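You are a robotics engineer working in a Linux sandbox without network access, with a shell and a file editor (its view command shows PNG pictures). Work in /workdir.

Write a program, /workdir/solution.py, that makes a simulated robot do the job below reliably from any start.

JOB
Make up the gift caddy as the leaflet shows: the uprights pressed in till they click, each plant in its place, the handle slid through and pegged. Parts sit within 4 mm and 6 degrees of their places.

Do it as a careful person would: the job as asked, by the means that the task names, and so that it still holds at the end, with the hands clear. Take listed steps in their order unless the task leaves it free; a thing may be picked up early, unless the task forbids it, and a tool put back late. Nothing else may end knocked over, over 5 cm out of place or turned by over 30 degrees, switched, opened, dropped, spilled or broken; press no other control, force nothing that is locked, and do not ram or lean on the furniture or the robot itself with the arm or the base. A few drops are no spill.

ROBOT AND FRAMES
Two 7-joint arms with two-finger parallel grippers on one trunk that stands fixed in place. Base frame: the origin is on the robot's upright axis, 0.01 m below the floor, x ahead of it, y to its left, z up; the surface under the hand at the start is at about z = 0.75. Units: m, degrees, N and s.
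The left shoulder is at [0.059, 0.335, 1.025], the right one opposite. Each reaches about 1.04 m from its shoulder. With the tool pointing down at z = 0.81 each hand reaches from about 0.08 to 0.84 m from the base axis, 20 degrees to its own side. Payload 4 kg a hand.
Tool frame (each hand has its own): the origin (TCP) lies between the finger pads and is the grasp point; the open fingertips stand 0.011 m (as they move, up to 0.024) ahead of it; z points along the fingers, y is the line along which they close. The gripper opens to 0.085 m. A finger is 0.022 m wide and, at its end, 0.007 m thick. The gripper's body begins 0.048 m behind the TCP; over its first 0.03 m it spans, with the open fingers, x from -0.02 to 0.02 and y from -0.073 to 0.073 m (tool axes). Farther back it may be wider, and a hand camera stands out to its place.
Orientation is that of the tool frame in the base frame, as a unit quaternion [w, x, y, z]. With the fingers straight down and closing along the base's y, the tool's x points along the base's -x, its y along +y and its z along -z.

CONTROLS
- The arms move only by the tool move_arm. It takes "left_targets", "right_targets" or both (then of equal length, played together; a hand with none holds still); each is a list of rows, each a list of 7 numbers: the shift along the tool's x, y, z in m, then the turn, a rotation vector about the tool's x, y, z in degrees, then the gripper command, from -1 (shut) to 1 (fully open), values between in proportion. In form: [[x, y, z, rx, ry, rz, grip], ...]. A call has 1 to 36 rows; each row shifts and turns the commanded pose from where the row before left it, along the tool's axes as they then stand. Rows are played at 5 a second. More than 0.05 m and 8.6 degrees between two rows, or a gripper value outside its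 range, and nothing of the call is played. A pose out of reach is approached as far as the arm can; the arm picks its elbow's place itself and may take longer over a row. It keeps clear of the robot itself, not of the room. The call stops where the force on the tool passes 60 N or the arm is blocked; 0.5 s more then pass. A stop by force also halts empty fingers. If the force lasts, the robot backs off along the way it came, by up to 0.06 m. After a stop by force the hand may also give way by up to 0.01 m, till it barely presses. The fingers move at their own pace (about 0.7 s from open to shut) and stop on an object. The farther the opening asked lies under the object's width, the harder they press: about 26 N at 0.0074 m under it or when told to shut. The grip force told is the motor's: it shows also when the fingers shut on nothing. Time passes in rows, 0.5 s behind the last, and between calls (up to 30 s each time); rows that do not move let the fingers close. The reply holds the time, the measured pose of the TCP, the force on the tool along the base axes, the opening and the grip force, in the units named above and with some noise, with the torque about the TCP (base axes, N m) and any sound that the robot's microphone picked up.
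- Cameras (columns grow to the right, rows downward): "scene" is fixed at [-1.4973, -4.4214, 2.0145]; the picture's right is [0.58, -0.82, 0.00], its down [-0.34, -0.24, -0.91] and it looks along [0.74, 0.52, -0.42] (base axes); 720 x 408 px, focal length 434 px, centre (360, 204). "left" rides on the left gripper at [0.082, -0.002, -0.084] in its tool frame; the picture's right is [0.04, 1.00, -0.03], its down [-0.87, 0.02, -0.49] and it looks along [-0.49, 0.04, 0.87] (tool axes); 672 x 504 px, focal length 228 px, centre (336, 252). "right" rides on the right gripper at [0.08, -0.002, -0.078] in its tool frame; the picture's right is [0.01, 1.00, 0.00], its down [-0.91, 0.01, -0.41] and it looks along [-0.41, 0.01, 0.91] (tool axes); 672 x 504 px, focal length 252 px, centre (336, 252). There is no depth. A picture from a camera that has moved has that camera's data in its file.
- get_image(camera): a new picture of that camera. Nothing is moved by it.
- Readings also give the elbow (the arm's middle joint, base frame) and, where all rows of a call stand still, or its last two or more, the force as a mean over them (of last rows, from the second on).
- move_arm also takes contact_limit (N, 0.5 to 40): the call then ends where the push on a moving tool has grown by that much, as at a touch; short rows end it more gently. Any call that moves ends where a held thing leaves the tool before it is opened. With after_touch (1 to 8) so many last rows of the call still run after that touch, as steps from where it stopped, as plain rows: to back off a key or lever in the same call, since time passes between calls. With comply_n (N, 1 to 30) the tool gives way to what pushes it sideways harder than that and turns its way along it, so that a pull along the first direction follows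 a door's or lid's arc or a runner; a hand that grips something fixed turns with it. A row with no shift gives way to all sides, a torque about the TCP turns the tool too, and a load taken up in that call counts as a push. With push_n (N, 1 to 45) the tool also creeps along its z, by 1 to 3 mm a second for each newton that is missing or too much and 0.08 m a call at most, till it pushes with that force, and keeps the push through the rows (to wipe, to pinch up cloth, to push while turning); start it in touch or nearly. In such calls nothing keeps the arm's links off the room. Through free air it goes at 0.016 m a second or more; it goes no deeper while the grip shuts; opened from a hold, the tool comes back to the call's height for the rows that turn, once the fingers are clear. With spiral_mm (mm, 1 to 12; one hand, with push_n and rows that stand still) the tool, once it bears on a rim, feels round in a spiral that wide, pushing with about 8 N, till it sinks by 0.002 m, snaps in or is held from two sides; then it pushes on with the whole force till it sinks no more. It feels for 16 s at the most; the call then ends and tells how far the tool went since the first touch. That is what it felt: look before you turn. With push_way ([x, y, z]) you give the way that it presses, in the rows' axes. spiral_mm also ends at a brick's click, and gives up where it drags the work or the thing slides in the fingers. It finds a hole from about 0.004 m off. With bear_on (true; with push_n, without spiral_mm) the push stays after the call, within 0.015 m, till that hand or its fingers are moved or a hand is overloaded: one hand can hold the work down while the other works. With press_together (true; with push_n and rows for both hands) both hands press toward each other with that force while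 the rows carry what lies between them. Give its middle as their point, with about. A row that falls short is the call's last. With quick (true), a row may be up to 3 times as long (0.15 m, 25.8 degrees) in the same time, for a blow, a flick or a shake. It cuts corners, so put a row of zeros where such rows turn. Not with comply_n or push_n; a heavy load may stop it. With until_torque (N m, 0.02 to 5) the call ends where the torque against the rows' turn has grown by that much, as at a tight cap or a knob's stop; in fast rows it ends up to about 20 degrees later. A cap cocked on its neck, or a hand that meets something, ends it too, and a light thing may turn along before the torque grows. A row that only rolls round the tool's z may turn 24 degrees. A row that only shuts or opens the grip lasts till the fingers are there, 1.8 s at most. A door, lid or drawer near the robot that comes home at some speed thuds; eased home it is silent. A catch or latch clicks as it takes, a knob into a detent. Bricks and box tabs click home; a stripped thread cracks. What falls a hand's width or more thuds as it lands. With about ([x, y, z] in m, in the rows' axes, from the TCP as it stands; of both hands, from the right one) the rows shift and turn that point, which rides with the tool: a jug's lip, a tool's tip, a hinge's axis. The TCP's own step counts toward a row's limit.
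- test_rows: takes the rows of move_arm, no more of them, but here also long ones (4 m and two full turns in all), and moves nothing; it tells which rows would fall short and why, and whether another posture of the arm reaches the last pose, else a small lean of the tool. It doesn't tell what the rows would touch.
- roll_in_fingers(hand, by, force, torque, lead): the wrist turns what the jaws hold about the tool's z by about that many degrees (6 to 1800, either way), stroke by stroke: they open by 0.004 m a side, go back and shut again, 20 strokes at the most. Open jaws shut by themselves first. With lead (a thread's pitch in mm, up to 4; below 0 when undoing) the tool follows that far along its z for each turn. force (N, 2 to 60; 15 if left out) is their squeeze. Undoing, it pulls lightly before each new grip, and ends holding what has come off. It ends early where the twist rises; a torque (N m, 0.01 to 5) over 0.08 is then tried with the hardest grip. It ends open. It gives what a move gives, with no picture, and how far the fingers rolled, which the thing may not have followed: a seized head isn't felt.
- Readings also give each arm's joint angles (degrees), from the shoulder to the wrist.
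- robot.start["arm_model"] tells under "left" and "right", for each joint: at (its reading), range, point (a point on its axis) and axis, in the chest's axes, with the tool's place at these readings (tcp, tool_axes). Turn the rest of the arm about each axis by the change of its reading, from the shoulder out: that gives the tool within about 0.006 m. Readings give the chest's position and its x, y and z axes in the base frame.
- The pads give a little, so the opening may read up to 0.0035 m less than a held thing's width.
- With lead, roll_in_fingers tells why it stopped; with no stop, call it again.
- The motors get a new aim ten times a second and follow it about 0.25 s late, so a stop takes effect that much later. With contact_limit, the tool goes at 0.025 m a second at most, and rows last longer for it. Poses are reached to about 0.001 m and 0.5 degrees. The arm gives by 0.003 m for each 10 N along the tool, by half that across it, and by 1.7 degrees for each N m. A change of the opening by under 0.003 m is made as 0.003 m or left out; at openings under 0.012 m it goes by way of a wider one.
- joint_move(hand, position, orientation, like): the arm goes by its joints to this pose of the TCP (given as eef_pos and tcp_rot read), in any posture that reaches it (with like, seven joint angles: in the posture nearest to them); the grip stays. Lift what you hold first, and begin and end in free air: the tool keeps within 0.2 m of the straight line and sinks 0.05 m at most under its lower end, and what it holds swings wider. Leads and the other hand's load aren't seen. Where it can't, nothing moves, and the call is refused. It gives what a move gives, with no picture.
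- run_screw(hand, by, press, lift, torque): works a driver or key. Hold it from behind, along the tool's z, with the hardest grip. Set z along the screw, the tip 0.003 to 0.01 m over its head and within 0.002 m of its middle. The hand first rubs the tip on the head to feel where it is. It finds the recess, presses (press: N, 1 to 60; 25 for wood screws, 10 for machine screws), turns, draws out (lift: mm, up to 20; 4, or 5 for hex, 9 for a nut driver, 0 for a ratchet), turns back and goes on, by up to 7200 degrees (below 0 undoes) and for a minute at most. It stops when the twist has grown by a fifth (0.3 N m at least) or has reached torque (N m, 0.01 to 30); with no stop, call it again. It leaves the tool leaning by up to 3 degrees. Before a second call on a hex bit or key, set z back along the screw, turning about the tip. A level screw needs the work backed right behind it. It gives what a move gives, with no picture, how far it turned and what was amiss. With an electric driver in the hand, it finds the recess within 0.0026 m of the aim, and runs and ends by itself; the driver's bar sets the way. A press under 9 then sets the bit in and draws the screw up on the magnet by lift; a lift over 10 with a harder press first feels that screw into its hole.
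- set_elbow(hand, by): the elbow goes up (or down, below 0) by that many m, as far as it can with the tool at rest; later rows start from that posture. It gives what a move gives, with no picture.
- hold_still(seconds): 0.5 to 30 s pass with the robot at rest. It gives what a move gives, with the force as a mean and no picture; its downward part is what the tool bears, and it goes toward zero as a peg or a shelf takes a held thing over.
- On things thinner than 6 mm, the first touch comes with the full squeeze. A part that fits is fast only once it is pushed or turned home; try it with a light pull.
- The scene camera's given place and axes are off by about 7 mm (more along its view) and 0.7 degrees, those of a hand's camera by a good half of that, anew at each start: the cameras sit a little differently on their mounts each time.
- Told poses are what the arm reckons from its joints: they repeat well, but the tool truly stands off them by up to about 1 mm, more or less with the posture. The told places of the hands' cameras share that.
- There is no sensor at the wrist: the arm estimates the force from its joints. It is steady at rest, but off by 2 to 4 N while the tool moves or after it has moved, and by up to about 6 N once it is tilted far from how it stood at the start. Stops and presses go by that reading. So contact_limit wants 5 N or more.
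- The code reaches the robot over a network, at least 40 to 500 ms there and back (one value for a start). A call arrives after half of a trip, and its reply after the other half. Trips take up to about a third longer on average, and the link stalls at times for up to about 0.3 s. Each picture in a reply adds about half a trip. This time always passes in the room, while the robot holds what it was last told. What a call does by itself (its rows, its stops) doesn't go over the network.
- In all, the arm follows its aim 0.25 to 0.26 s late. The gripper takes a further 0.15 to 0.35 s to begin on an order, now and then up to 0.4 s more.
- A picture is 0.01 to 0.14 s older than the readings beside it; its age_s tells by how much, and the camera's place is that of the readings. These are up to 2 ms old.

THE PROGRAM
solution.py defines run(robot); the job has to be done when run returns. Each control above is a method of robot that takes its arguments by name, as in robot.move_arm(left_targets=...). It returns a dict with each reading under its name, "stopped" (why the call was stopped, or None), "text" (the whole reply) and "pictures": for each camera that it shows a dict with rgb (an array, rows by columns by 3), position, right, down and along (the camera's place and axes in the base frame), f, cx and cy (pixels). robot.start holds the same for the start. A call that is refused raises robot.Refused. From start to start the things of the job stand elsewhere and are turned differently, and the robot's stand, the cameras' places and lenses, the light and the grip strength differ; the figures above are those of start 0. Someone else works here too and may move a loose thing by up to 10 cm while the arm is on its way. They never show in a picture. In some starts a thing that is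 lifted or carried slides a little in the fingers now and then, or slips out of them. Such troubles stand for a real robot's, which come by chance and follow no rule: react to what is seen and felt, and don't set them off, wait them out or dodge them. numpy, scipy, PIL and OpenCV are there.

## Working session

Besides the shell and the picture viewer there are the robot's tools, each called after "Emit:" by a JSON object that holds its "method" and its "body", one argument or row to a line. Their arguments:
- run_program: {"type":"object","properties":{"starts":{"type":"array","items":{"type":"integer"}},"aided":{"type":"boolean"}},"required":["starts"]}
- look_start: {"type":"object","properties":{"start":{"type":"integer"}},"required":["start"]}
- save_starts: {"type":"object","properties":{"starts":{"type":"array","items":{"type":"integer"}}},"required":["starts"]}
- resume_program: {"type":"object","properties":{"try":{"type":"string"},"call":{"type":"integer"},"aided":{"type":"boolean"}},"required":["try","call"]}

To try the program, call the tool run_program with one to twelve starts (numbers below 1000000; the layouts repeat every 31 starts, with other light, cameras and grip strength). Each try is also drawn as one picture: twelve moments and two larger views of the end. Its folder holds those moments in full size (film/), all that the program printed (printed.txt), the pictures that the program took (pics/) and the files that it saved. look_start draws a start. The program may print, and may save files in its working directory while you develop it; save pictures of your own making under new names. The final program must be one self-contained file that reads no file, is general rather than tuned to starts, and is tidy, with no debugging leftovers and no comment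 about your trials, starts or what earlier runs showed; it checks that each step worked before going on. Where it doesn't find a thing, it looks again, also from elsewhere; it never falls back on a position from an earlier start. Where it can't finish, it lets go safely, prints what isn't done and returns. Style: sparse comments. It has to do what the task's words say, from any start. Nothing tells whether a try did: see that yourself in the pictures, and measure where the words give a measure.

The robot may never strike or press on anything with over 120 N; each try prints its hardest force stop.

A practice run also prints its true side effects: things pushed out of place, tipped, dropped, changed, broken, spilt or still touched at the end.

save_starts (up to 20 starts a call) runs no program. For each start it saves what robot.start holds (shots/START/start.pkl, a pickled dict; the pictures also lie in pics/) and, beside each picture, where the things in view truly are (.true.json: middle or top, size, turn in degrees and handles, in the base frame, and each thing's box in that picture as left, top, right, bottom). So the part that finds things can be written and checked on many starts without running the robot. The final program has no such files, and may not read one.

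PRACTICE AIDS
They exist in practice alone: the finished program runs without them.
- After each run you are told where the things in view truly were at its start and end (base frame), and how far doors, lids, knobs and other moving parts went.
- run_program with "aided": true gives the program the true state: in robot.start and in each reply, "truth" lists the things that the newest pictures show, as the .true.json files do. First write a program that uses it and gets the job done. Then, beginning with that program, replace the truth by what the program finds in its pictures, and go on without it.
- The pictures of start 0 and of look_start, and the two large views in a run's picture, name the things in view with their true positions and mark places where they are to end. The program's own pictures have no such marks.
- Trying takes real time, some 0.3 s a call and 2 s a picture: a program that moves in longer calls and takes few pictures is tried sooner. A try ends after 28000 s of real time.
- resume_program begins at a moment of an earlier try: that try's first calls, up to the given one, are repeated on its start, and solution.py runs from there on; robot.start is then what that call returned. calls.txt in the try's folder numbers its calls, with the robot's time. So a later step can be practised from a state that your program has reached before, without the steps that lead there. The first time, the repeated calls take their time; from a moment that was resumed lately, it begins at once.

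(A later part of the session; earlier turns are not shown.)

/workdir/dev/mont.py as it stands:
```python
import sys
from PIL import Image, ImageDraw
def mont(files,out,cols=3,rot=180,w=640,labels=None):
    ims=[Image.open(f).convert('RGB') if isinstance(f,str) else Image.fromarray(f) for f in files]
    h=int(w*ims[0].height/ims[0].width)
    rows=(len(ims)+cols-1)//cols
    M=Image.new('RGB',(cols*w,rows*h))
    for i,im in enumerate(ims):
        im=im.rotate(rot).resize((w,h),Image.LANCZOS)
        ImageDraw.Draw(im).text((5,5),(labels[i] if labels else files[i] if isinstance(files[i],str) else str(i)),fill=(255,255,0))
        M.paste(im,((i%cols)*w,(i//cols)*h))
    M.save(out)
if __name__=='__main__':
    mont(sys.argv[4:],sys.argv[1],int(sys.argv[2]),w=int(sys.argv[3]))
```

```bash
cd /workdir/dev; cat p5_plan.py p6_job.py
```

```text
# ---------------------------------------------------------------- planning

STAND = box((-0.25, -0.45, 0), (0.18, 0.45, 0.76)) + rod((-0.13, 0, 0.7), (-0.13, 0, 1.6), 0.06)
BAR_RUN = BAR_END + SLOT_X + 0.03


def spread(poses, points):
    return np.einsum("nij,kj->nki", poses[:, :3, :3], points) + poses[:, None, :3, 3]


def room(poses, balls, obstacles):
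    """The clearance of balls that ride with the tool, for each pose."""
    return (obstacles.distance(spread(poses, balls[0])) - balls[1]).min(1)


def stances(arm, ways, opening, obstacles, count=100):
    """The best ways (rows of poses that end at the work): their indices, styles, joints at their starts and worth."""
    q, worth = arm.chain.styles(ways)
    able = np.flatnonzero(worth.max(1) > -np.inf)
    gap = room(ways[able, -1], hand_balls(round(opening * 1000)), obstacles)
    worth[able] += np.where(gap > 0.001, 2 * np.minimum(gap / 0.007, 1) + 0.5 * np.minimum(gap / 0.02, 1), -np.inf)[:, None]
    way, style = np.unravel_index(np.argsort(-worth, axis=None)[:count], worth.shape)
    keep = worth[way, style] > -np.inf
    return way[keep], style[keep], q[way, style][keep], worth[way, style][keep]


def pick_opening(grip, scale):
    return min(grip.width * scale + (0.016 if grip.width > 0.04 else 0.024), OPEN)


def put_opening(grip, scale):
    return grip.width * scale + 0.009


def pick_lift(shape):
    return 0.11 if shape is UPRIGHT else 0.15


class Errand:
    """A thing's way to a seat, or to a spot on the bench. `turn` picks among the thing's like sides."""

    def __init__(self, scene, thing, seat=None, spot=None):
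        self.scene, self.thing, self.seat, self.spot = scene, thing, seat, spot
        self.sliding = bool(seat) and thing.shape is BAR
        self.lift = {UPRIGHT: 0.1, BAR: 0.03, PEG: 0.06}.get(thing.shape, 0.15) if seat else pick_lift(thing.shape)
        self.worth = -np.inf
        self.arm = self.grip = self.pick_turn = self.pick_joints = self.turn = self.joints = self.short = None

    @property
    def place(self):
        return self.scene.place(self.seat) if self.seat else self.spot

    def puts(self, arm, tool, opening, obstacles):
        """Stances for setting the thing down with the tool at that pose in its frame, each with how far short it stops."""
        shape, s = self.thing.shape, self.thing.scale
        homes = self.place @ np.array(shape.turns)
        out = -homes[:, :3, 0] if self.sliding else Z
        found = []
        for k, short in enumerate({BAR: (0, 0.038 * s), PEG: (0.003, 0.017 * s)}.get(shape, (0,)) if self.seat else (0,)):
            ends = shifted(homes @ tool, short * out)
            run = [shifted(homes @ tool, t * BAR_RUN * s * out) for t in (1, 0.7, 0.4) if self.sliding]
            way, style, joints, worth = stances(arm, np.stack(run + [shifted(ends, self.lift * Z), ends], 1), opening, obstacles)
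            found.append((way, style, joints, worth - 0.8 * k, np.full(len(way), short)))
        return [np.concatenate(column) for column in zip(*found)]

    def pair(self, arm, grip, tool, picks, obstacles):
        """Keeps the best match of these pick stances with a put stance, if it beats the plan so far."""
        way, style, joints, worth = picks
        put_way, put_style, put_joints, put_worth, short = self.puts(arm, tool, put_opening(grip, self.thing.scale), obstacles)
        apart = np.abs(joints[:, None] - put_joints)
        total = worth[:, None] + put_worth - apart.max(2) / 400 - apart.sum(2) / 1200 - grip.cost
        total[(joints[:, None, [1, 5]] * put_joints[:, [1, 5]] < 0).any(2)] -= 3
        if total.max(initial=-np.inf) > self.worth:
            i, j = np.unravel_index(total.argmax(), total.shape)
            turns = self.thing.shape.turns
            self.worth, self.arm, self.grip, self.pick_turn, self.pick_joints = total[i, j], arm, grip, turns[way[i]], joints[i]
            self.turn, self.joints, self.short = turns[put_way[j]], put_joints[j], short[j]

    def plan(self, arms):
        thing = self.thing
        obstacles = self.scene.obstacles(thing) + STAND
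        for arm, grip in itertools.product(arms, thing.shape.grips):
            tool = grip.pose(thing.scale)
            poses = thing.pose @ np.array(thing.shape.turns) @ tool
            ways = np.stack([shifted(poses, pick_lift(thing.shape) * Z), poses], 1)
            picks = stances(arm, ways, pick_opening(grip, thing.scale), obstacles)
            if len(picks[0]):
                self.pair(arm, grip, tool, picks, obstacles)
        return self

    def replan(self, arm, grip):
        """The same, for a thing that is in the hand already."""
        self.worth = -np.inf
        self.pair(arm, grip, inv(arm.hold), ([0], [0], arm.joints[None], np.full(1, 3.0)), self.scene.obstacles(self.thing) + STAND)
        return self


def vantages(arm, probes, wish, obstacles, cover):
    """Yields poses and joints, best first, from which the arm's camera sees the probes; `wish` rates directions."""
    sights = np.array([turn(Z, yaw) @ turn(Y, -rise)[:, 0] for rise in range(5, 86, 16)
                       for yaw in np.arange(0, 360, 20 / np.cos(np.radians(rise)))])
    target, least = probes.mean(0), 2.2 * np.linalg.norm(probes - probes.mean(0), axis=1).max()
    poses, bonus = [], []
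    for sight, liking in zip(sights, wish(sights)):
        for reach in (0.14, 0.18, 0.23, 0.3, 0.4):
            eye = target + reach * sight
            if liking > -3 and reach > least and cover.hides(eye, probes).mean() < 0.3:
                axes = swing(Z, -sight) @ np.array(spins(10))
                poses += [frame(eye - R @ arm.mount[:3, 3], R) for R in axes]
                bonus += [liking - reach / 0.1 - 3 * cover.hides(eye, probes).mean()] * len(axes)
    poses = np.reshape(poses, (-1, 4, 4))
    q, worth = arm.chain.styles(poses[:, None])
    worth += np.array(bonus)[:, None] - np.abs(q - arm.joints).max(2) / 250
    for k in np.argsort(-worth.max(1))[:(worth.max(1) > -np.inf).sum()]:
        joints = q[k, worth[k].argmax()]
        links, radii = arm.chain.balls(*arm.chain.forward(joints)[1:])
        if min(room(poses[k:k + 1], hand_balls(85, 0.025), obstacles)[0], (obstacles.distance(links) - radii).min()) > 0.03:
            yield poses[k], joints


def route(chain, start, goal, balls, obstacles, loaded, rng):
    """Postures between which the arm can swing in straight joint moves; the goal is the last."""
    def survey(q):
        T, elbow, wrist = chain.forward(q)
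        links, radii = chain.balls(elbow, wrist)
        gap = np.minimum(room(T, balls, obstacles), (obstacles.distance(links) - radii).min(1))
        return T, gap, (spread(T, balls[0])[..., 2] - balls[1]).min(1)

    ends, end_gap, end_low = survey(np.array([start, goal]))
    lean = angle(ends[:, :3, 2], -Z).max() + (25 if loaded else 90)

    def fine(q):
        T, gap, low = survey(q)
        away = np.linalg.norm(T[:, None, :3, 3] - ends[:, :3, 3], axis=-1) + np.abs(q[:, None] - [start, goal]).max(-1) / 500
        need = np.minimum((end_gap - 0.003 + 0.15 * away).min(1), 0.03)
        return T, (gap > need) & (low > end_low.min() - 0.015) & (angle(T[:, :3, 2], -Z) < lean)

    def passable(a, b):
        T, ok = fine(np.linspace(a, b, int(np.abs(a - b).max() / 4) + 4))
        p, line = T[:, :3, 3] - T[0, :3, 3], unit(T[-1, :3, 3] - T[0, :3, 3])
        bulge = np.linalg.norm(p - np.clip(p @ line, 0, dist(p[-1]))[:, None] * line, axis=1).max()
        return ok.all() and bulge < 0.17 and p[:, 2].min() > min(p[-1, 2], 0) - 0.04

    if passable(start, goal):
        return [goal]
    for scatter in (8, 16, 28):
        t = np.clip(rng.uniform(-0.2, 1.2, (300, 1)), 0, 1)
        nodes = start + t * (goal - start) + rng.normal(size=(300, 7)) * scatter * rng.uniform(0.2, 1, (300, 1))
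        nodes = nodes[chain.ease(nodes) > -0.1]
        nodes = np.r_[[start, goal], nodes[fine(nodes)[1]][:70]]
        cost = np.linalg.norm(nodes[:, None] - nodes, axis=-1) + 40
        checked = set()
        for _ in range(150):
            length, before = dijkstra(cost, indices=0, return_predecessors=True)
            if np.isinf(length[1]):
                break
            path = [1]
            while path[0]:
                path.insert(0, before[path[0]])
            bad = next((hop for hop in zip(path, path[1:]) if hop not in checked and (checked.add(hop) or not passable(*nodes[list(hop)]))), None)
            if bad is None:
                return list(nodes[path[1:]])
            cost[bad] = cost[bad[::-1]] = 0
    return None


# ---------------------------------------------------------------- the job

SURVEY = {"right": [(0.46, -0.26, 1.08, -20, 24), (0.50, -0.10, 1.08, -5, 14), (0.58, -0.12, 1.09, -80, 5), (0.65, -0.25, 1.10, 180, -6),
                    (0.62, -0.52, 1.10, 170, 0), (0.58, -0.60, 1.09, 80, 8), (0.46, -0.56, 1.08, 20, 10)],
          "left": [(0.47, 0.36, 1.08, -40, 12), (0.60, 0.42, 1.09, 275, 5), (0.65, 0.18, 1.10, 180, -6), (0.56, 0.06, 1.08, 80, 2),
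                   (0.52, -0.02, 1.08, 5, 10), (0.45, 0.12, 1.08, 15, 26)]}
IN_HAND = (4, 0.7, 4, 0.3, 4, 0.3)


def must(why, what):
    if why:
        raise Trouble(f"{what}: {why}")


def note(*words):
    pass


class Job:
    def __init__(self, robot):
        self.rig, self.scene, self.rng = Rig(robot), Scene(), np.random.default_rng(0)
        self.arms = list(self.rig.arms.values())
        for arm in self.arms:
            arm.view_of(robot.start["pictures"][arm.name])

    def other(self, arm):
        return self.rig.arms[OTHER[arm.name]]

    def around(self, arm):
        return self.scene.obstacles(arm.held) + STAND + self.other(arm).solid()

    def travel(self, arm, goal, joints=None):
        """Takes the hand through free air."""
        q, worth = arm.chain.styles(goal[None, None])
        near = np.abs(q[0] - (arm.joints if joints is None else joints)).max(1) / (400 if joints is None else 5)
        joints = q[0, (np.maximum(worth[0], -2) - near).argmax()]
        why = "no free way"
        for _ in range(4):
            for hop in route(arm.chain, arm.joints, joints, arm.balls(), self.around(arm), bool(arm.held), self.rng) or ():
                why = arm.swing_to(goal if np.array_equal(hop, joints) else arm.chain.forward(hop)[0], hop)
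                if why:
                    break
            if not why:
                return
            note("travel", why)
            if why != "no free way" and not why.startswith("refused"):
                break
        must(why, f"the {arm.name} hand didn't get through")

    def park(self, arm):
        """Takes a hand out of the way; with a load it stays over the bench."""
        spot = (0.5, 0.45 * SIDE[arm.name] - 0.08, self.scene.table + 0.38) if arm.held else (0.28, 0.72 * SIDE[arm.name], 1.1)
        if dist(arm.pose[:3, 3], spot) > 0.02:
            poses = np.array([frame(spot, R @ (arm.pose[:3, :3] if arm.held else tool_down(0))) for R in spins(12)])
            q, worth = arm.chain.styles(poses[:, None])
            k, style = np.unravel_index((worth - np.abs(q - arm.joints).max(2) / 150).argmax(), worth.shape)
            self.travel(arm, poses[k], q[k, style])

    def survey(self):
        views = []
        for arm in self.arms[::-1]:
            if not arm.held:
                self.park(self.other(arm))
                arm.opening = OPEN
                for x, y, z, yaw, pitch in SURVEY[arm.name]:
                    self.travel(arm, frame((x, y, z), tool_down(yaw, pitch)))
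                    arm.rest(3 if arm.width < OPEN - 0.003 else 1)
                    views.append(arm.snap())
        self.scene.read(views)

    def look(self, arm):
        """A new picture, checked for things that have gone from their places."""
        arm.rest(loaded=True)
        view, scene = arm.snap(), self.scene
        for thing in [scene.caddy, *scene.loose]:
            bare, seen = share([view], thing, "bench", scene.cover(thing))
            if bare > 0.15 and seen > 0.3:
                note("bare", thing.shape.name, bare, seen, dist(view.eye, thing.pose[:3, 3]))
            if bare > 0.5 and seen > 0.5 and dist(view.eye, thing.pose[:3, 3]) < 0.5 and all(thing is not a.held for a in self.arms):
                raise Trouble(f"the {thing.shape.name} is gone from its place")
        return view

    def watch(self, arm, probes, wish, keep_off):
        """A picture of the probes by a free hand."""
        worker, scene = self.other(arm), self.scene
        cover = worker.solid() + solid_of([scene.caddy, *scene.loose, *scene.fitted], worker.held)
        arm.opening = OPEN
        for goal, joints in itertools.islice(vantages(arm, probes, wish, self.around(arm) + keep_off, cover), 4):
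            try:
                self.travel(arm, goal, joints)
            except Trouble:
                continue
            arm.rest(3 if arm.width < OPEN - 0.003 else 1)
            return arm.snap()
        raise Trouble("no view of the work")

    def refit(self, views, thing, least=0.4):
        before = thing.pose
        play = (3, 3, 0.3, 0.3, 0.3, 1) if thing.shape is UPRIGHT else (3, 3, 0.5, 0.03, 0.03, 1 * (len(thing.shape.turns) < 5))
        quality = fit(views, thing, play, (8, 4, 2), self.scene.cover(thing))
        note("refit", thing, quality, before)
        if thing.shape in PLANTS:
            thing.pose = before
        elif quality < least:
            thing.pose = before
            raise Trouble(f"the {thing.shape.name} isn't where it was")

    def feel_out(self, arm, views, wide):
        """Finds how the held thing sits in the fingers."""
        thing, tool = arm.held, arm.pose
        cover = self.scene.cover(thing)
        play = (4, 2, 4, 3, 4, 0.1) if thing.shape in PLANTS else (4, 0.7, 4, 0.4, 4, 0.4)
        best = (0, thing.pose)
        for x, down, lean in [(0, 0, 0)] + list(itertools.product((0, -0.008, 0.008), (0, 0.008, 0.016), (0, -5, 5))) * wide:
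            trial = Thing(thing.shape, shifted(tool @ nudge((x * 1000, 0, 0, 0, lean, 0)) @ arm.hold, -down * Z), thing.scale)
            quality = fit(views, trial, play, (10, 6, 3, 2) if wide else (4, 2), cover, tool)
            best = max(best, (quality - 0.03 * bool(x or down or lean), trial.pose), key=lambda pair: pair[0])
            if quality > 0.85:
                break
        before, thing.pose = thing.pose, best[1]
        note("in hand", thing, best[0], before)
        if best[0] < 0.35:
            thing.pose = before
            raise Trouble(f"the {thing.shape.name} can't be made out in the fingers")
        arm.take(thing)

    def fetch(self, errand):
        arm, thing, grip = errand.arm, errand.thing, errand.grip
        thing.pose = thing.pose @ errand.pick_turn
        width, lift = grip.width * thing.scale, pick_lift(thing.shape)

        def tool(up):
            return shifted(thing.pose @ grip.pose(thing.scale), up * Z)

        self.park(self.other(arm))
        self.travel(arm, tool(lift), errand.pick_joints)
        arm.opening = OPEN
        self.refit([self.look(arm)], thing)
        arm.opening = pick_opening(grip, thing.scale)
        must(arm.line(tool(0.075 if thing.shape in (UPRIGHT, *PLANTS) else 0.04), 0.025), "on the way down")
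        self.refit([self.look(arm)], thing)
        must(arm.line(tool(0), 0.02, contact_limit=7), f"reaching round the {thing.shape.name}")
        if thing.shape in PLANTS:
            arm.grip(width)
            arm.snug(0.032)
        else:
            arm.grip(0.0)
        note("grip", arm.width, width, arm.squeeze)
        if arm.squeeze < 8 or not width * 0.6 < arm.width < width + 0.005:
            raise Trouble(f"the fingers didn't close on the {thing.shape.name}")
        if thing.shape not in PLANTS:
            thing.pose = shifted(thing.pose, -carry(inv(arm.pose), thing.point(*grip.spot))[1] * arm.pose[:3, 1])
        arm.take(thing)
        must(arm.shift(0.03 * Z, 0.008), "lifting")
        arm.snug(0.032)
        must(arm.shift((lift - 0.03) * Z, 0.025), "lifting")

    def release(self, errand):
        arm = errand.arm
        arm.take(None)
        arm.grip(put_opening(errand.grip, errand.thing.scale), loaded=True)
        must(arm.shift(0.02 * Z, 0.01) or arm.shift((errand.lift - 0.02) * Z, 0.025), "drawing back")

    def lower(self, errand):
        """Brings the held thing over its seat and down into it."""
        arm, thing, s, scene = errand.arm, errand.thing, errand.thing.scale, self.scene
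        mouth = {UPRIGHT: CADDY_TOP - SLOT_FLOOR, PEG: PIN}.get(thing.shape, CADDY_TOP - POT_FLOOR) * s
        host = scene.part(next(seat for seat in scene.seats if seat.shape is BAR)) if thing.shape is PEG else scene.caddy
        local = inv(host.pose) @ errand.place @ errand.turn

        def tool(up):
            return shifted(host.pose @ local, up * Z) @ inv(arm.hold)

        def height():
            return thing.pose[2, 3] - (host.pose @ local)[2, 3]

        def measure(views, wide):
            self.refit(views, scene.caddy)
            if host is scene.caddy:
                mark, cover = host, scene.cover(host)
            else:
                mark, cover = host.near(errand.place[:3, 3], 0.1), solid_of([thing] + [t for t in scene.fitted if t.shape is not BAR])
                before = mark.pose
                note("mark", mark, fit(views, mark, (3, 1, 1, 0.3, 0.2, 0.2), (6, 3, 2), cover, host.pose @ frame(local[:3, 3])), before)
                host.pose = mark.pose
            for view in views:
                register(view, mark, cover)
            self.feel_out(arm, views, wide)
            miss = (host.pose @ local - thing.pose)[:2, 3]
            note("miss", miss * 1000, height() * 1000)
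            return dist(miss)

        self.park(self.other(arm))
        self.travel(arm, tool(errand.lift), errand.joints)
        own = self.look(arm)
        self.refit([own], scene.caddy)
        probes = np.r_[carry(thing.pose, np.c_[circle(0.02, count=4), np.full(4, 0.01)]),
                       carry(errand.place, np.c_[circle(0.008, count=4), np.full(4, mouth + 0.012)])[:4 * (thing.shape not in PLANTS)]]
        across = arm.pose[:3, 1]
        sweep = union((hand_solid(0.06) + HAND_CAMERAS).at(tool(up)) for up in (0, errand.lift / 2))
        side = self.watch(self.other(arm), probes, lambda d: 3 * np.abs(d @ across) - 3, sweep)
        measure([own, side], True)
        for _ in range(3):
            must(arm.poise(tool(errand.lift), arm.hold[:3, 3]) if dist(tool(errand.lift)[:2, 3], arm.pose[:2, 3]) > 0.004 and height() > 0.05 else None, "over the seat")
            for _ in range(3):
                must(arm.poise(tool(mouth + 0.006), arm.hold[:3, 3]), "coming over the seat")
                if thing.shape in PLANTS or measure([self.look(arm), self.other(arm).snap()], False) < 0.0006:
                    break
            why = arm.shift((errand.short - 0.004 * (thing.shape is not PEG) - height()) * Z, 0.004, contact_limit=7, loaded=True)
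            note("down", bool(why), height() * 1000, arm.force)
            if height() < max(mouth - 0.008, errand.short + 0.002):
                return
            arm.shift(0.008 * Z)
        raise Trouble(f"the {thing.shape.name} doesn't go in")

    def press(self, arm, top, forces):
        """Presses on a part's top with the shut fingertips, harder and harder till it clicks."""
        arm.grip(0.0)
        tip = np.array([np.clip(-arm.pose[2, 0] * 0.1, -0.011, 0.011), 0, fingertip(0)])
        must(arm.line(shifted(arm.aim, top + 0.006 * Z - carry(arm.pose, tip)), 0.015), "coming over the part")
        arm.shift(-0.03 * Z, 0.004, contact_limit=6, loaded=True)
        for force in forces:
            if not self.rig.clicked:
                why = arm.rest(6, push_n=force, push_way=[float(v) for v in -arm.pose[2, :3]], loaded=True)
                note("push", force, why, arm.force, self.rig.heard, (carry(arm.pose, tip) - top) * 1000)
        arm.aim = arm.pose
        must(arm.shift(0.05 * Z, 0.015), "drawing back")

    def thread(self, errand):
        arm, bar, scene, s = errand.arm, errand.thing, self.scene, errand.thing.scale
        viewer = self.other(arm)

        def home():
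            return errand.place @ errand.turn

        def tool(back):
            return home() @ frame(-back * X) @ inv(arm.hold)

        def tip():
            return bar.point(BAR_END, 0, 0)

        self.park(viewer)
        self.travel(arm, tool(BAR_RUN * s), errand.joints)
        pivot = None
        for end in (-1, 1):
            axis = home()[:3, 0]
            window = carry(home(), (end * SLOT_X * s, 0, 0))
            must(arm.shift(axis * ((window - tip()) @ axis - 0.018), 0.01, loaded=True), "sliding the handle")
            probes = carry(frame(window, home()[:3, :3]), [(x, y, z) for x in (-0.012, -0.03) for y, z in ((0, 0.011), (0.009, 0), (-0.009, 0))])
            sweep = union((hand_solid(0.03) + HAND_CAMERAS).at(shifted(arm.pose, t * axis)) for t in (0.04, 0.08))
            views = [self.watch(viewer, probes, lambda d: -3 * d[:, 2] - 2 * np.abs(d @ axis + 0.4), sweep)]
            first = unit(np.cross(axis, views[0].eye - window))
            views.append(self.watch(viewer, probes, lambda d: 4 * np.abs(d @ first) - 3.6 - 2 * np.abs(d @ axis + 0.3), sweep))
            self.refit(views, scene.caddy)
            plants = union(t.solid for t in scene.fitted if t.shape in PLANTS)
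            post = min((t for t in scene.fitted if t.shape is UPRIGHT), key=lambda t: dist(t.pose[:3, 3], window)).near(window, 0.08)
            before = post.pose
            note("post", post, fit(views, post, (2, 2, 2, 0.1, 0.1, 0.3), (4, 3, 2), bar.solid + plants, frame(window)), before)
            for view in views:
                register(view, post, bar.solid + plants)
            self.feel_out(arm, views, True)
            window = post.point(0, 0, WINDOW_Z)
            if pivot is None:
                goal = frame(window - axis * ((window - tip()) @ axis + BAR_END * s), home()[:3, :3])
            else:
                goal = frame(pivot, swing(tip() - pivot, window - pivot)) @ frame(-pivot) @ bar.pose
            note("tip", (carry(goal, (BAR_END * s, 0, 0)) - tip()) * 1000, rotvec(goal[:3, :3] @ bar.pose[:3, :3].T))
            must(arm.poise(goal @ inv(arm.hold), carry(arm.hold, (BAR_END * s, 0, 0))), "aiming the handle")
            axis = unit(window - tip())
            viewer.snap()
            why = arm.shift(axis * (dist(window, tip()) + 0.003), 0.003, contact_limit=6, loaded=True)
            note("in", bool(why), arm.force)
            self.refit([viewer.snap()], scene.caddy)
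            pivot = window
            self.park(viewer) if end < 0 else None
        must(arm.shift(axis * ((home()[:3, 3] - bar.pose[:3, 3]) @ axis - errand.short), 0.005, loaded=True), "sliding the handle home")
        viewer.snap()

    def choose(self):
        """The best way to fill the hardest of the seats whose turn it is."""
        scene = self.scene
        step = min(seat.step for seat in scene.seats if not seat.filled)
        best = [max((Errand(scene, thing, seat).plan(self.arms) for thing in scene.loose if thing.shape is seat.shape), key=lambda e: e.worth)
                for seat in scene.seats if seat.step == step and not seat.filled]
        return min(best, key=lambda e: e.worth if e.arm else 99)

    def deliver(self, errand):
        arm, seat, scene = errand.arm, errand.seat, self.scene
        self.rig.heard.clear()
        self.thread(errand) if errand.sliding else self.lower(errand)
        self.release(errand)
        scene.loose.remove(errand.thing)
        seat.filled = True
        part = scene.part(seat)
        if seat.shape is UPRIGHT and not self.rig.clicked:
            self.press(arm, part.point(0, 0, UPRIGHT_TOP + 0.002), (15, 25, 35, 45, 45))
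        arm.opening = OPEN
        views = [self.look(arm), self.other(arm).snap()]
        self.refit(views, scene.caddy)
        part = scene.part(seat)
        before = part.pose
        note("seated", part, fit(views, part, (2, 2, 4, 0.2, 0.2, 0.2), (6, 3, 2), union(t.solid for t in scene.fitted if dist(t.pose, before) > 0) + scene.caddy.solid), before)

    def run(self):
        for arm in self.arms:
            arm.shift((1.1 - arm.pose[2, 3]) * Z)
        self.survey()
        while not all(seat.filled for seat in self.scene.seats):
            errand = self.choose()
            if not errand.arm:
                raise Trouble(f"no way to bring the {errand.thing.shape.name}")
            note("PLAN", errand, errand.seat)
            self.fetch(errand)
            self.deliver(errand)
        for arm in self.arms:
            self.park(arm)


def run(robot):
    try:
        Job(robot).run()
    except Trouble as trouble:
        print("Not done:", trouble)
```

```bash
cd /workdir; cat runs/018_start8/log.txt; cat dev/debug.py dev/build.sh dev/show.py dev/draw.py dev/load.py; ls runs/018_start8 | head -30
```

```text
46 107 PLAN right upright [544.8 -396.1] w12 lean 0 short 0 worth 6.4 seat [-113.3 0.0 5.5]
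50 146 refit upright q0.98 d [-0.6 0.2 -0.0] [0.0 0.2 0.4] err [-0.4 -0.0 0.2] tilt 0
53 150 refit upright q0.95 d [-0.8 0.1 -0.0] [0.1 0.3 -0.0] err [-0.7 0.0 0.2] tilt 0
55 157 grip 0.012 0.01213 30.1
60 165 refit caddy q0.96 d [0.1 0.0 0.3] [0.0 0.0 -0.0] err [0.4 -0.4 0.5] tilt 0
60 165 travel no free way
60 165 travel no free way
60 165 travel no free way
60 165 travel no free way
60 165 TROUBLE the left hand didn't get through: no free way
60 165 travel no free way
60 165 travel no free way
60 165 travel no free way
60 165 travel no free way
60 165 TROUBLE the left hand didn't get through: no free way
60 165 travel no free way
60 165 travel no free way
65 210 watch left [-64.7 91.0 84.1]
65 210 refit caddy q0.92 d [-0.5 -0.1 -0.5] [-0.0 -0.0 0.1] err [-0.2 -0.5 0.1] tilt 0
65 210 in hand upright q0.75 d [1.2 -0.3 -0.1] [-0.0 -0.4 -0.1] err [-0.0 0.1 -0.4] tilt 1
65 210 miss [-1.5 -0.1] 100.3
69 218 poise 4 [-0.4 -0.8 0.1]
72 219 refit caddy q0.89 d [0.0 -0.1 0.0] [-0.0 0.0 -0.0] err [-0.2 -0.6 0.1] tilt 0
72 219 in hand upright q0.85 d [-0.4 0.5 0.6] [0.1 -0.0 -0.6] err [-0.4 -0.5 -0.3] tilt 0
72 219 miss [0.9 0.5] 41.4
76 226 poise 4 [-0.4 0.2 0.8]
79 227 refit caddy q0.92 d [0.1 0.2 0.1] [-0.0 0.0 0.1] err [-0.1 -0.3 0.1] tilt 0
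79 227 in hand upright q0.92 d [0.1 -0.2 0.1] [-0.2 0.0 -0.3] err [-0.1 0.1 0.7] tilt 0
79 227 miss [0.4 0.2] 41.32
80 232 down True 2.522 [0.1 1.1 2.9]
87 245 push 15 None [-1.1 0.8 14.8] [] [1.6 0.8 -0.2]
88 247  * move_arm None snap
88 247 push 25 None [-5.7 -1.2 25.8] ['snap'] [1.6 0.9 -1.2]
92 251 refit caddy q0.94 d [-0.0 -0.2 -0.1] [-0.0 0.0 -0.0] err [-0.1 -0.5 0.1] tilt 0
92 251 seated upright q0.92 d [-0.2 -0.3 0.3] [-0.0 0.0 0.1] err [-0.8 -0.0 -0.5] tilt 0
92 251 PLAN right upright [536.3 -461.1] w12 lean 0 short 0 worth 6.8 seat [113.3 0.0 5.5]
92 251 travel no free way
98 278 refit upright q0.92 d [-1.0 -0.3 -0.0] [-0.1 0.3 -0.2] err [-0.1 -0.3 0.3] tilt 0
101 282 refit upright q0.95 d [-0.6 0.1 0.0] [0.0 0.2 0.1] err [-0.4 -0.3 0.3] tilt 0
103 288 grip 0.012 0.01213 29.7
108 296 refit caddy q0.93 d [0.3 -0.2 0.4] [-0.0 0.0 0.0] err [0.2 -0.7 0.5] tilt 0
108 296 travel no free way
108 296 travel no free way
113 319 watch left [-63.6 91.5 84.4]
113 319 refit caddy q0.86 d [-0.3 0.4 -0.6] [0.0 0.0 -0.1] err [-0.1 -0.3 -0.2] tilt 0
113 319 in hand upright q0.88 d [1.5 0.4 -0.3] [0.1 -0.6 -0.0] err [-0.5 -0.3 0.1] tilt 0
113 319 miss [-1.0 0.8] 99.85
117 326 poise 4 [0.6 -0.0 0.6]
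120 327 refit caddy q0.90 d [-0.1 0.4 0.3] [0.0 0.0 -0.1] err [-0.1 0.1 0.1] tilt 0
120 327 in hand upright q0.81 d [-0.5 0.2 0.1] [0.0 0.2 -0.3] err [-0.4 0.3 0.6] tilt 0
120 327 miss [-0.1 0.2] 41.09
121 332 down True 1.886 [0.6 1.0 1.9]
128 345  * move_arm None snap
128 345 push 15 None [-3.7 -1.0 14.3] ['snap'] [0.6 -0.2 -1.4]
132 349 refit caddy q0.83 d [0.1 -0.5 -0.0] [0.0 0.0 -0.0] err [0.0 -0.4 0.0] tilt 0
132 349 seated upright q0.81 d [-0.2 0.5 0.5] [0.0 0.1 -0.0] err [-0.7 -0.5 -0.1] tilt 0
132 349 PLAN right white heather [560.1 44.8] w53 lean 0 short 0 worth 6.3 seat [-68.0 44.0 4.0]
138 368 refit white heather q1.00 d [-2.4 -1.7 0.0] [0.0 -0.0 0.0] err [-1.3 -1.9 0.6] tilt 0
141 371 refit white heather q0.65 d [-0.9 -0.2 0.0] [-0.0 -0.0 -0.0] err [0.2 -0.4 0.6] tilt 0
145 382 grip 0.0507 0.05356 17.8
152 395 refit caddy q0.89 d [0.1 0.1 0.1] [0.0 0.0 0.1] err [0.1 -0.3 0.2] tilt 0
155 403 watch left [30.5 177.1 15.7]
155 403 refit caddy q0.87 d [-0.1 -0.0 -0.1] [0.0 0.0 -0.1] err [0.0 -0.4 0.0] tilt 0
155 403 in hand white heather q0.85 d [-0.9 -1.1 0.2] [-0.2 -0.1 0.0] err [-0.6 -0.3 0.6] tilt 0
155 403 miss [0.9 0.9] 150.4
158 410 poise 3 [-0.2 -0.2 0.0]
159 412 down True 14.18 [0.3 0.3 3.1]
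165 420 refit caddy q0.92 d [-0.2 0.0 0.1] [0.0 0.0 0.1] err [-0.2 -0.3 0.1] tilt 0
165 420 seated white heather q0.00 d [0.0 0.0 0.0] [0.0 0.0 0.0] err [-1.9 -0.5 -2.7] tilt 0
165 420 PLAN right red cyclamen [585.0 202.9] w53 lean 24 short 0 worth 6.2 seat [0.0 44.0 4.0]
169 433 refit red cyclamen q0.00 d [0.0 0.0 0.0] [0.0 0.0 0.0] err [1.0 -0.1 0.5] tilt 0
172 437 refit red cyclamen q0.00 d [0.0 0.0 0.0] [0.0 0.0 0.0] err [1.0 -0.1 0.5] tilt 0
176 447 grip 0.0483 0.05356 16.4
182 458 refit caddy q0.96 d [0.6 -0.3 0.1] [-0.0 0.0 -0.0] err [0.4 -0.7 0.2] tilt 0
186 471 watch left [-130.0 -49.5 11.6]
186 471 refit caddy q0.88 d [-0.2 0.4 -0.2] [-0.0 -0.0 0.0] err [0.2 -0.3 -0.0] tilt 0
186 471 in hand red cyclamen q0.98 d [-1.3 -0.1 0.4] [0.4 -0.8 -0.3] err [-1.2 -0.3 0.3] tilt 0
186 471 miss [1.7 0.5] 150.2
190 479 poise 4 [-0.5 0.0 -0.2]
191 482 down True 3.014 [-1.3 -0.1 3.1]
197 490 refit caddy q0.89 d [-0.0 -0.2 -0.1] [-0.0 0.0 0.0] err [0.2 -0.4 -0.1] tilt 0
197 490 seated red cyclamen q0.50 d [-0.5 0.6 -0.4] [-0.0 -0.0 0.0] err [-1.2 -0.1 -3.3] tilt 0
197 490 PLAN right purple heather [630.1 56.6] w53 lean -12 short 0 worth 6.4 seat [68.0 44.0 4.0]
203 507 refit purple heather q0.65 d [1.2 0.1 0.0] [-0.0 -0.0 0.0] err [0.2 -0.3 0.4] tilt 0
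206 511 refit purple heather q0.69 d [0.1 -0.4 0.0] [0.0 -0.0 0.0] err [-0.8 -0.8 0.4] tilt 0
210 521 grip 0.0492 0.05356 17
216 532 refit caddy q0.88 d [-0.2 0.2 0.4] [0.0 0.0 -0.1] err [-0.0 -0.2 0.3] tilt 0
216 532 travel no free way
216 532 travel no free way
216 532 travel no free way
216 532 travel no free way
216 532 TROUBLE the left hand didn't get through: no free way
216 532 travel no free way
216 532 travel no free way
216 532 travel no free way
216 532 travel no free way
216 532 TROUBLE the left hand didn't get through: no free way
218 568 travel refused: it found no way there; nothing moved
222 577 watch left [-179.5 -2.1 16.1]
222 577 refit caddy q0.85 d [0.0 -0.2 -0.1] [-0.0 0.0 -0.1] err [0.0 -0.4 0.1] tilt 0
222 577 in hand purple heather q0.72 d [-1.9 -1.2 0.2] [-1.1 0.2 -0.1] err [-0.4 0.2 1.0] tilt 0
222 577 miss [1.5 1.0] 149.8
223 580 poise 1 [-0.2 0.1 0.0]
224 584 down True 2.4 [-0.3 0.1 1.4]
230 592 refit caddy q0.85 d [0.1 -0.1 -0.2] [0.0 0.0 -0.0] err [0.2 -0.5 -0.0] tilt 0
230 592 seated purple heather q0.89 d [0.4 0.2 -2.1] [0.0 0.0 -0.0] err [2.3 0.1 -4.0] tilt 0
230 592 PLAN left white heather [748.7 229.4] w53 lean -24 short 0 worth 6.2 seat [68.0 -44.0 4.0]
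235 615 refit white heather q0.54 d [-0.2 -0.1 -0.0] [-0.0 0.0 -0.0] err [0.5 -0.7 0.6] tilt 0
238 619 refit white heather q0.69 d [-1.1 0.5 -0.0] [-0.0 0.0 0.0] err [-0.5 -0.2 0.6] tilt 0
244 632 grip 0.0435 0.05356 15.7
250 644 refit caddy q0.83 d [-0.2 0.4 0.2] [0.0 0.0 0.2] err [-0.0 -0.1 0.2] tilt 0
253 650 watch right [-28.1 -176.9 16.5]
253 650 refit caddy q0.76 d [0.3 -0.1 -0.3] [0.0 -0.0 -0.1] err [0.3 -0.2 -0.1] tilt 0
253 650 in hand white heather q0.67 d [-0.5 2.0 -0.1] [1.6 -0.7 0.8] err [-0.1 1.3 0.4] tilt 0
253 650 miss [0.1 -1.2] 150.2
257 658 poise 4 [0.4 0.1 0.5]
258 662 down True 3.101 [0.1 0.3 1.9]
264 669 refit caddy q0.82 d [-0.3 0.3 0.3] [-0.0 -0.0 -0.1] err [-0.0 0.1 0.2] tilt 0
264 669 seated white heather q0.88 d [0.0 -1.2 -1.6] [0.0 0.0 -0.0] err [-0.5 0.1 -4.1] tilt 0
264 669 PLAN left red cyclamen [527.7 342.1] w53 lean 12 short 0 worth 6.1 seat [0.0 -44.0 4.0]
269 684 refit red cyclamen q0.00 d [0.0 0.0 0.0] [0.0 0.0 0.0] err [0.7 0.1 0.5] tilt 0
272 688 refit red cyclamen q1.00 d [-1.2 0.2 0.0] [-0.0 -0.0 -0.0] err [-0.5 0.3 0.5] tilt 0
275 696 grip 0.0519 0.05356 16.9
279 706  * joint_move stopped (left hand): the held thing left the tool; the commanded pose is now the measured one thud
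279 706 travel stopped (left hand): the held thing left the tool; the commanded pose is now the measured one
279 706 TROUBLE the left hand didn't get through: stopped (left hand): the held thing left the tool; the commanded pose is now the measured one
279 706 END cpu 148.8 11111001000


import pickle, time, traceback
_log = open("log.txt", "w", buffering=1)
_D = dict(rig=None, job=None, n=0, views=[], truth={})
_NAME = {'upright':'handle upright','handle':'handle bar','peg':'handle peg','caddy':'plant caddy','white heather':'mini heather','purple heather':'mini heather','red cyclamen':'mini cyclamen'}
def _f(w):
    if isinstance(w, np.ndarray): return '[' + ' '.join('%.1f' % v for v in w.ravel()) + ']'
    if isinstance(w, (float, np.floating)): return '%.4g' % w
    if isinstance(w, Errand): return '%s %s %s w%.0f lean %d short %.0f worth %.1f' % (w.arm.name, w.thing.shape.name, _f(w.thing.pose[:2, 3] * 1000), w.grip.width * 1000, w.grip.lean, w.short * 1000, w.worth)
    if isinstance(w, Seat): return 'seat ' + _f(w.at * 1000)
    return str(w)
def _err(th):
    P = th.solid.balls()[0]; L = th.shape.solid.balls()[0]; c = th.point(*(L.min(0) + L.max(0)) / 2)
    T = [t for t in _D['rig'].reply.get('truth') or [] if t['name'] == _NAME.get(th.shape.name) and 'centre' in t]
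    if not T: return ''
    t = min(T, key=lambda t: dist(t['centre'], c))
    return 'err %s tilt %s' % (_f((c - t['centre']) * 1000), t.get('tilt'))
def note(*w):
    if len(w) == 4 and isinstance(w[1], Thing):
        th, b = w[1], w[3]
        w = (w[0], th.shape.name, 'q%.2f' % w[2], 'd', (th.pose - b)[:3, 3] * 1000, rotvec(th.pose[:3, :3] @ b[:3, :3].T), _err(th))
    print('%d %.0f' % (_D['n'], _D['rig'].reply['time_s']), *map(_f, w), file=_log)
_call = Rig.call
def _c(self, control, **a):
    _D['rig'] = self; _D['n'] += 1
    r = _call(self, control, **a)
    if (r.get('stopped') and 'as much as was asked' not in r['stopped']) or r.get('heard'): note(' *', control, str(r.get('stopped'))[:110], r.get('heard'))
    return r
Rig.call = _c
_snap = Arm.snap
def _s(self):
    v = _snap(self); job = _D['job']; S = job.scene
    things = [(t.shape.name, t.pose, t.scale) for t in ([S.caddy, S.leaflet, *S.loose] if S.caddy else []) if t]
    _D['views'].append(dict(n=_D['n'], hand=self.name, png=cv2.imencode('.png', v.rgb)[1], f=v.f, centre=v.centre + 0.5, told=v.told, tool=v.tool, blind=list(vars(v.blind).values()),
        lens=(self.lens.correction, self.lens.cast), things=things, filled=[s.filled for s in S.seats], table=S.table, scale=S.scale, truth=self.rig.reply.get('truth'),
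        held={a.name: S.loose.index(a.held) for a in job.arms if a.held in S.loose}, pose=self.pose, width=self.width))
    return v
Arm.snap = _s
_init = Job.__init__
def _i(self, robot):
    _D['job'] = self; _init(self, robot); _D['rig'] = self.rig
Job.__init__ = _i
_must = Trouble.__init__
def _t(self, *a):
    _must(self, *a); note('TROUBLE', *a)
Trouble.__init__ = _t
_run = run
def run(robot):
    t0 = time.process_time()
    try: _run(robot)
    except Exception: traceback.print_exc(file=_log); print(traceback.format_exc()[-300:])
    note('END cpu', time.process_time() - t0, ''.join('01'[s.filled] for s in _D['job'].scene.seats))
    pickle.dump(_D['views'], open('views.pkl', 'wb'))

_poise = Arm.poise
def _p(self, goal, tip):
    n = _D['n']; r = _poise(self, goal, tip); note('poise', _D['n'] - n, (carry(self.pose, tip) - carry(goal, tip)) * 1000); return r
Arm.poise = _p
_watch = Job.watch
def _w(self, arm, probes, *a):
    v = _watch(self, arm, probes, *a); note('watch', arm.name, (v.eye - probes.mean(0)) * 1000); return v
Job.watch = _w
#!/bin/bash
cd /workdir/dev
cat p1_geom.py p2_vision.py p2b_parts.py p3_arm.py p4_scene.py p5_plan.py p6_job.py "$@" > ../solution.py
python -c "import ast;ast.parse(open('../solution.py').read())" && wc -l ../solution.py
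from load import *
from mont import mont
build(globals(),'p1_geom','p2_vision','p2b_parts','p3_arm','p4_scene','draw')
R=load_run(sys.argv[1]); ims=[]; N=[]
for a in sys.argv[2:]:
    n=int(a.rstrip('zpt')); n=min(R,key=lambda k:abs(k-n)); v=R[n]; S=v.scene; N.append(str(n))
    things=[S.caddy]+S.loose+S.fitted if S.caddy and 'p' not in a else []
    if 'z' in a: ims.append(crop(v,overlay(v,things,zoom=3),v.held.point(BAR_END*(v.held.shape is BAR),0,0) if v.held else carry(v.tool,(0,0,.03)),3))
    else: ims.append(overlay(v,things))
mont(ims,'/tmp/m.png',min(3,len(ims)),w=660,labels=N,rot=0)
def load_scene(k):
    d=pickle.load(open(f'/workdir/data/scene{k}.pkl','rb')); S=Scene(); S.table,S.scale=d['table'],d['scale']
    shapes={s.name:s for s in [CADDY,LEAFLET,UPRIGHT,BAR,PEG,*PLANTS]}
    th=[Thing(shapes[n],p,s) for n,p,s in d['things']]; S.caddy,S.leaflet,S.loose=th[0],th[1],th[2:]; S.clutter=Solid(*d['clutter']); return S
def overlay(view,things,solid=None,zoom=1):
    im=cv2.resize(view.rgb,None,fx=zoom,fy=zoom,interpolation=cv2.INTER_CUBIC)
    def dot(P,c):
        for u,v in view.project(P):
            if view.framed(np.array([u,v])): im[int((v+.5)*zoom),int((u+.5)*zoom)]=c
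    for t in things:
        o=t.shape.outline; P=carry(t.pose,o[:,:3]*t.scale); s=unit(view.eye-P)
        f=np.stack([((o[:,k:k+3]@t.pose[:3,:3].T)*s).sum(1) for k in (6,9)])
        dot(P[(f.max(0)>0)&((f.min(0)<0)|(o[:,12]>0))],(255,0,255))
    if solid is not None and len(solid.radius): dot(solid.balls(0.004)[0],(255,255,0))
    return im
def load_run(name):
    D=pickle.load(open(f'/workdir/runs/{name}/views.pkl','rb')); shapes={s.name:s for s in [CADDY,LEAFLET,UPRIGHT,BAR,PEG,*PLANTS]}; out={}
    last={d['hand']:d['lens'] for d in D}
    for d in D:
        L=Lens(); L.correction,L.cast=last[d['hand']] if not d['things'] else d['lens']
        v=View(L,dict(rgb=cv2.imdecode(d['png'],1),f=d['f'],cx=d['centre'][0],cy=d['centre'][1]),d['told'],d['tool'],Solid(*d['blind'])); v.d=d
        S=Scene(); S.table,S.scale=d['table'],d['scale']
        if d['things']:
            th=[Thing(shapes[n],p,s) for n,p,s in d['things']]; S.caddy,S.leaflet,S.loose=th[0],th[1],th[2:]
        for s,f in zip(S.seats,d['filled']): s.filled=f
        v.scene=S; v.held=next((S.loose[i] for i in d['held'].values()),None); out[d['n']]=v
    return out
def crop(view,im,point,zoom,half=(110,82)):
    u,v=((view.project(point)+.5)*zoom).astype(int); h=np.multiply(half,zoom).astype(int)
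    return np.pad(im,((2000,2000),(2000,2000),(0,0)))[v+2000-h[1]:v+2000+h[1],u+2000-h[0]:u+2000+h[0]]
import pickle,sys,time,os
def src(*names):
    return '\n'.join(open(f'/workdir/dev/{n}.py').read() for n in names)
def build(g,*names):
    code=src(*names); open('/tmp/built_%d.py'%os.getpid(),'w').write(code)
    exec(compile(code,'/tmp/built_%d.py'%os.getpid(),'exec'),g)
    g['np'].set_printoptions(precision=4,suppress=True,linewidth=200)
    def load(k,calibrated=True):
        np=g['np']; d=pickle.load(open(f'/workdir/data/{k}.pkl','rb'))
        corr={h:np.eye(4) for h in ('left','right')}; z=None
        if calibrated: corr,z=pickle.load(open(f'/workdir/data/cal{k}.pkl','rb'))
        L={h:g['Lens']() for h in corr}
        for h in corr: L[h].correction=corr[h]
        V=[g['View'](L[v['hand']],v['picture'],v['told'],v['tool'],g['Solid'](*v['blind'].values())) for v in d['views']]
        for v,w in zip(V,d['views']): v.hand=w['hand']
        if calibrated: g['balance'](V,z)
        T={}
        for t in d['truth']:
            if 'size' in t and not any(np.linalg.norm(np.subtract(t['centre'],u['centre']))<0.005 for u in T.get(t['name'],[])): T.setdefault(t['name'],[]).append(t)
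        return V,T,z
    g['load']=load
ALL=[31]+list(range(1,20))
calls.txt
film
film.png
log.txt
pics
printed.txt
solution.py
views.pkl
```

View /workdir/runs/018_start8/film.png

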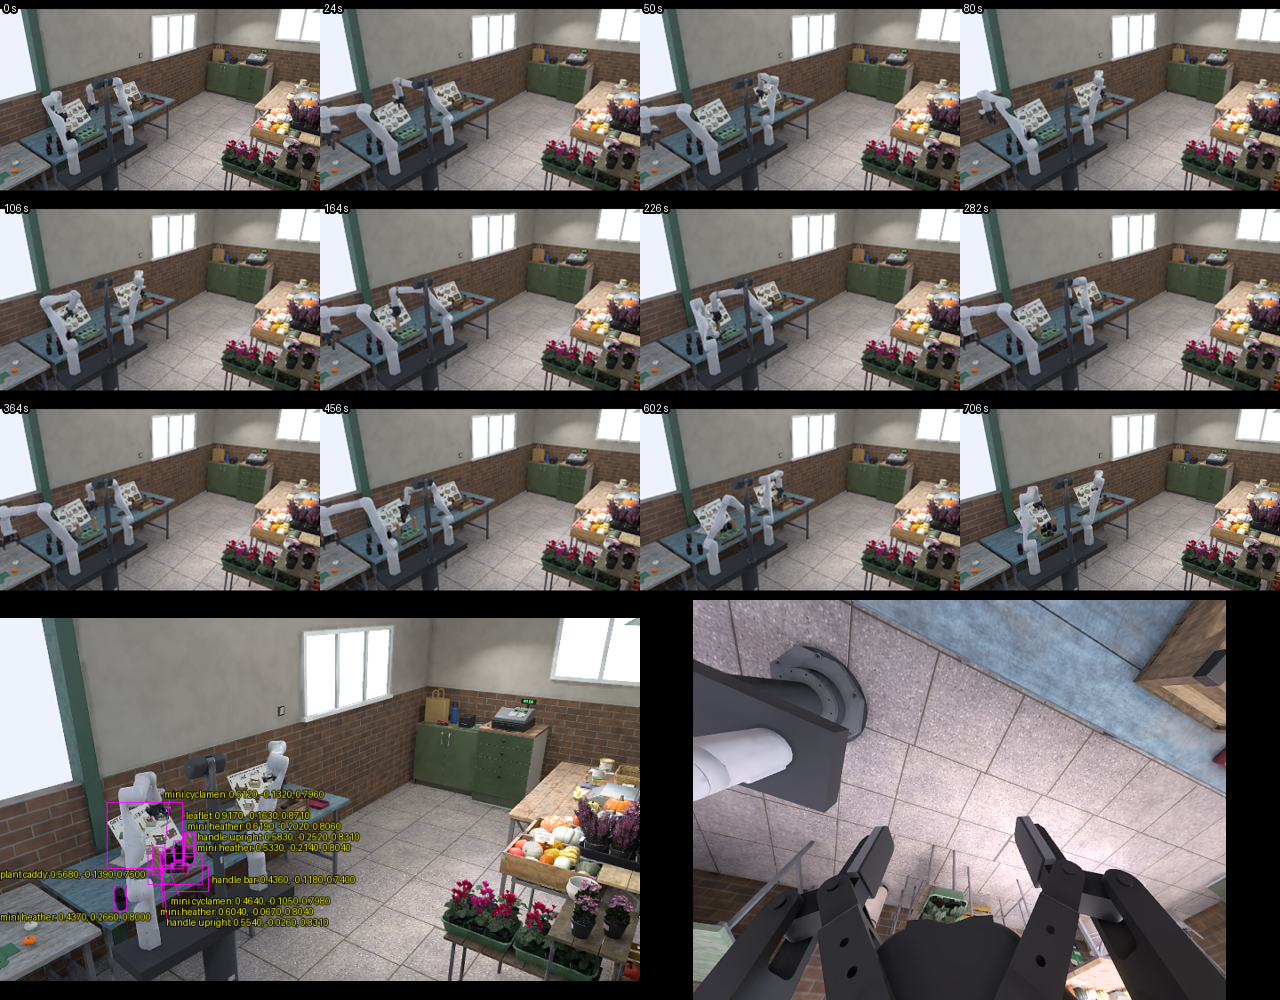

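```bash
cd /workdir; sed -n 140,152p runs/018_start1/calls.txt | cut -c1-220; echo; sed -n 276,290p runs/018_start1/calls.txt | cut -c1-220; echo; sed -n 270,282p runs/018_start8/calls.txt | cut -c1-220; cat runs/018_start8/printed.txt | cut -c1-300 | head -30
```

```text
140 245.8 s joint_move
141 246.6 s move_arm
142 246.7 s get_image
143 248.2 s move_arm
144 249.0 s move_arm
145 249.1 s get_image
146 252.8 s move_arm
147 254.3 s move_arm
148 255.9 s move_arm
149 256.9 s move_arm
150 258.4 s move_arm
151 260.0 s move_arm
152 261.7 s move_arm

276 519.0 s move_arm
277 519.0 s get_image
278 520.6 s move_arm
279 521.4 s move_arm
280 521.5 s get_image
281 526.0 s move_arm
282 527.4 s move_arm
283 528.9 s move_arm
284 529.9 s move_arm
285 531.1 s move_arm

270 687.6 s move_arm
271 688.0 s get_image
272 692.4 s move_arm
273 694.2 s move_arm
274 695.8 s move_arm
275 697.6 s move_arm
276 699.8 s move_arm
277 704.2 s joint_move
278 705.9 s joint_move
Not done: the left hand didn't get through: stopped (left hand): the held thing left the tool; the commanded pose is now the measured one
```

```bash
cd /workdir; head -c 2500 runs/016_start1/printed.txt; echo; head -c 3000 runs/017_start1/printed.txt; ls runs/017_start1; grep -n "slid\|in hand" runs/015_start*/log.txt | head -20
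```

```text
p 0 0:11.3/33 10:36.8/33 20:38.4/33 27:40.5/31 34:40.7/32 39:40.0/32 44:40.0/32
p 45 14:47.1/31 34:0.0/23 44:0.0/26
p 90 14:0.0/26 34:0.0/23 44:0.0/26
r 0 0:45.5/33 10:45.5/32 20:44.9/32 27:43.9/32 34:49.7/32 39:50.8/31 44:55.7/32

calls.txt
film
film.png
log.txt
pics
printed.txt
solution.py
runs/015_start1/log.txt:6:61 132 in hand upright q0.93 d [0.3 -0.2 0.5] [-0.1 -0.5 -0.0] err [-1.3 0.1 0.3] tilt 0
runs/015_start1/log.txt:8:67 138 in hand upright q0.95 d [2.2 -0.1 -0.2] [-0.1 -0.7 0.0] err [0.7 0.4 0.6] tilt 0
runs/015_start1/log.txt:11:73 142 in hand upright q0.96 d [-1.8 -0.1 0.6] [-0.0 0.7 -0.0] err [-0.1 0.3 0.9] tilt 1
runs/015_start1/log.txt:14:78 146 in hand upright q0.97 d [1.4 0.5 -0.2] [0.1 -0.7 0.0] err [0.3 0.6 0.2] tilt 0
runs/015_start1/log.txt:19:86 153 in hand upright q0.95 d [1.3 -1.1 0.6] [-0.2 -0.1 -0.0] err [1.2 -0.1 1.2] tilt 1
runs/015_start1/log.txt:22:92 158 in hand upright q0.95 d [-2.6 0.5 0.4] [0.1 1.0 0.0] err [0.5 0.0 2.0] tilt 1
runs/015_start1/log.txt:25:98 163 in hand upright q0.97 d [1.3 0.3 -0.4] [0.0 -0.7 0.0] err [0.2 0.5 0.7] tilt 1
runs/015_start1/log.txt:39:121 195 in hand upright q0.30 d [2.1 -0.2 -1.0] [0.1 1.3 -0.0] err [-3.6 0.1 15.8] tilt 5
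runs/015_start1/log.txt:41:127 201 in hand upright q0.59 d [1.7 -0.4 -0.2] [-0.0 0.8 -0.0] err [-1.8 -0.4 14.8] tilt 3
runs/015_start1/log.txt:44:133 206 in hand upright q0.48 d [-0.9 0.3 0.2] [0.0 0.6 0.0] err [-1.8 0.4 15.4] tilt 2
runs/015_start1/log.txt:47:139 211 in hand upright q0.64 d [0.0 -0.2 -1.2] [-0.0 0.1 -0.0] err [-1.5 -0.6 14.4] tilt 1
runs/015_start1/log.txt:61:163 246 in hand white heather q0.00 d [0.0 0.0 0.0] [0.0 0.0 0.0] err [-89.5 -108.7 151.4] tilt 0
runs/015_start1/log.txt:63:169 252 in hand white heather q0.00 d [0.0 0.0 0.0] [0.0 0.0 0.0] err [-89.6 -109.9 42.0] tilt 0
runs/015_start1/log.txt:66:175 257 in hand white heather q0.00 d [0.0 0.0 0.0] [0.0 0.0 0.0] err [-89.8 -108.0 41.9] tilt 0
runs/015_start1/log.txt:69:181 262 in hand white heather q0.00 d [0.0 0.0 0.0] [0.0 0.0 0.0] err [-90.3 -108.5 42.4] tilt 0
runs/015_start8/log.txt:6:61 163 in hand upright q0.84 d [1.1 0.4 0.5] [0.1 -0.5 -0.2] err [0.1 0.4 0.2] tilt 0
runs/015_start8/log.txt:8:67 171 in hand upright q0.93 d [0.1 0.6 -0.7] [0.1 -0.4 -0.3] err [-0.7 0.4 -0.4] tilt 0
runs/015_start8/log.txt:11:73 179 in hand upright q0.97 d [-1.1 -0.5 -0.4] [-0.1 0.2 -0.2] err [-1.2 0.5 -0.8] tilt 1
runs/015_start8/log.txt:14:79 186 in hand upright q0.93 d [2.2 -0.1 0.3] [-0.1 -0.6 -0.1] err [-0.9 0.5 -0.7] tilt 0
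runs/015_start8/log.txt:29:104 233 in hand upright q0.79 d [-3.0 0.4 -1.3] [0.2 -0.1 -0.3] err [-3.6 -0.2 -1.2] tilt 0
```

```bash
cd /workdir/dev; python show.py 018_start8 253 269 272 264 222 186; echo ok
```

```text
ok
```

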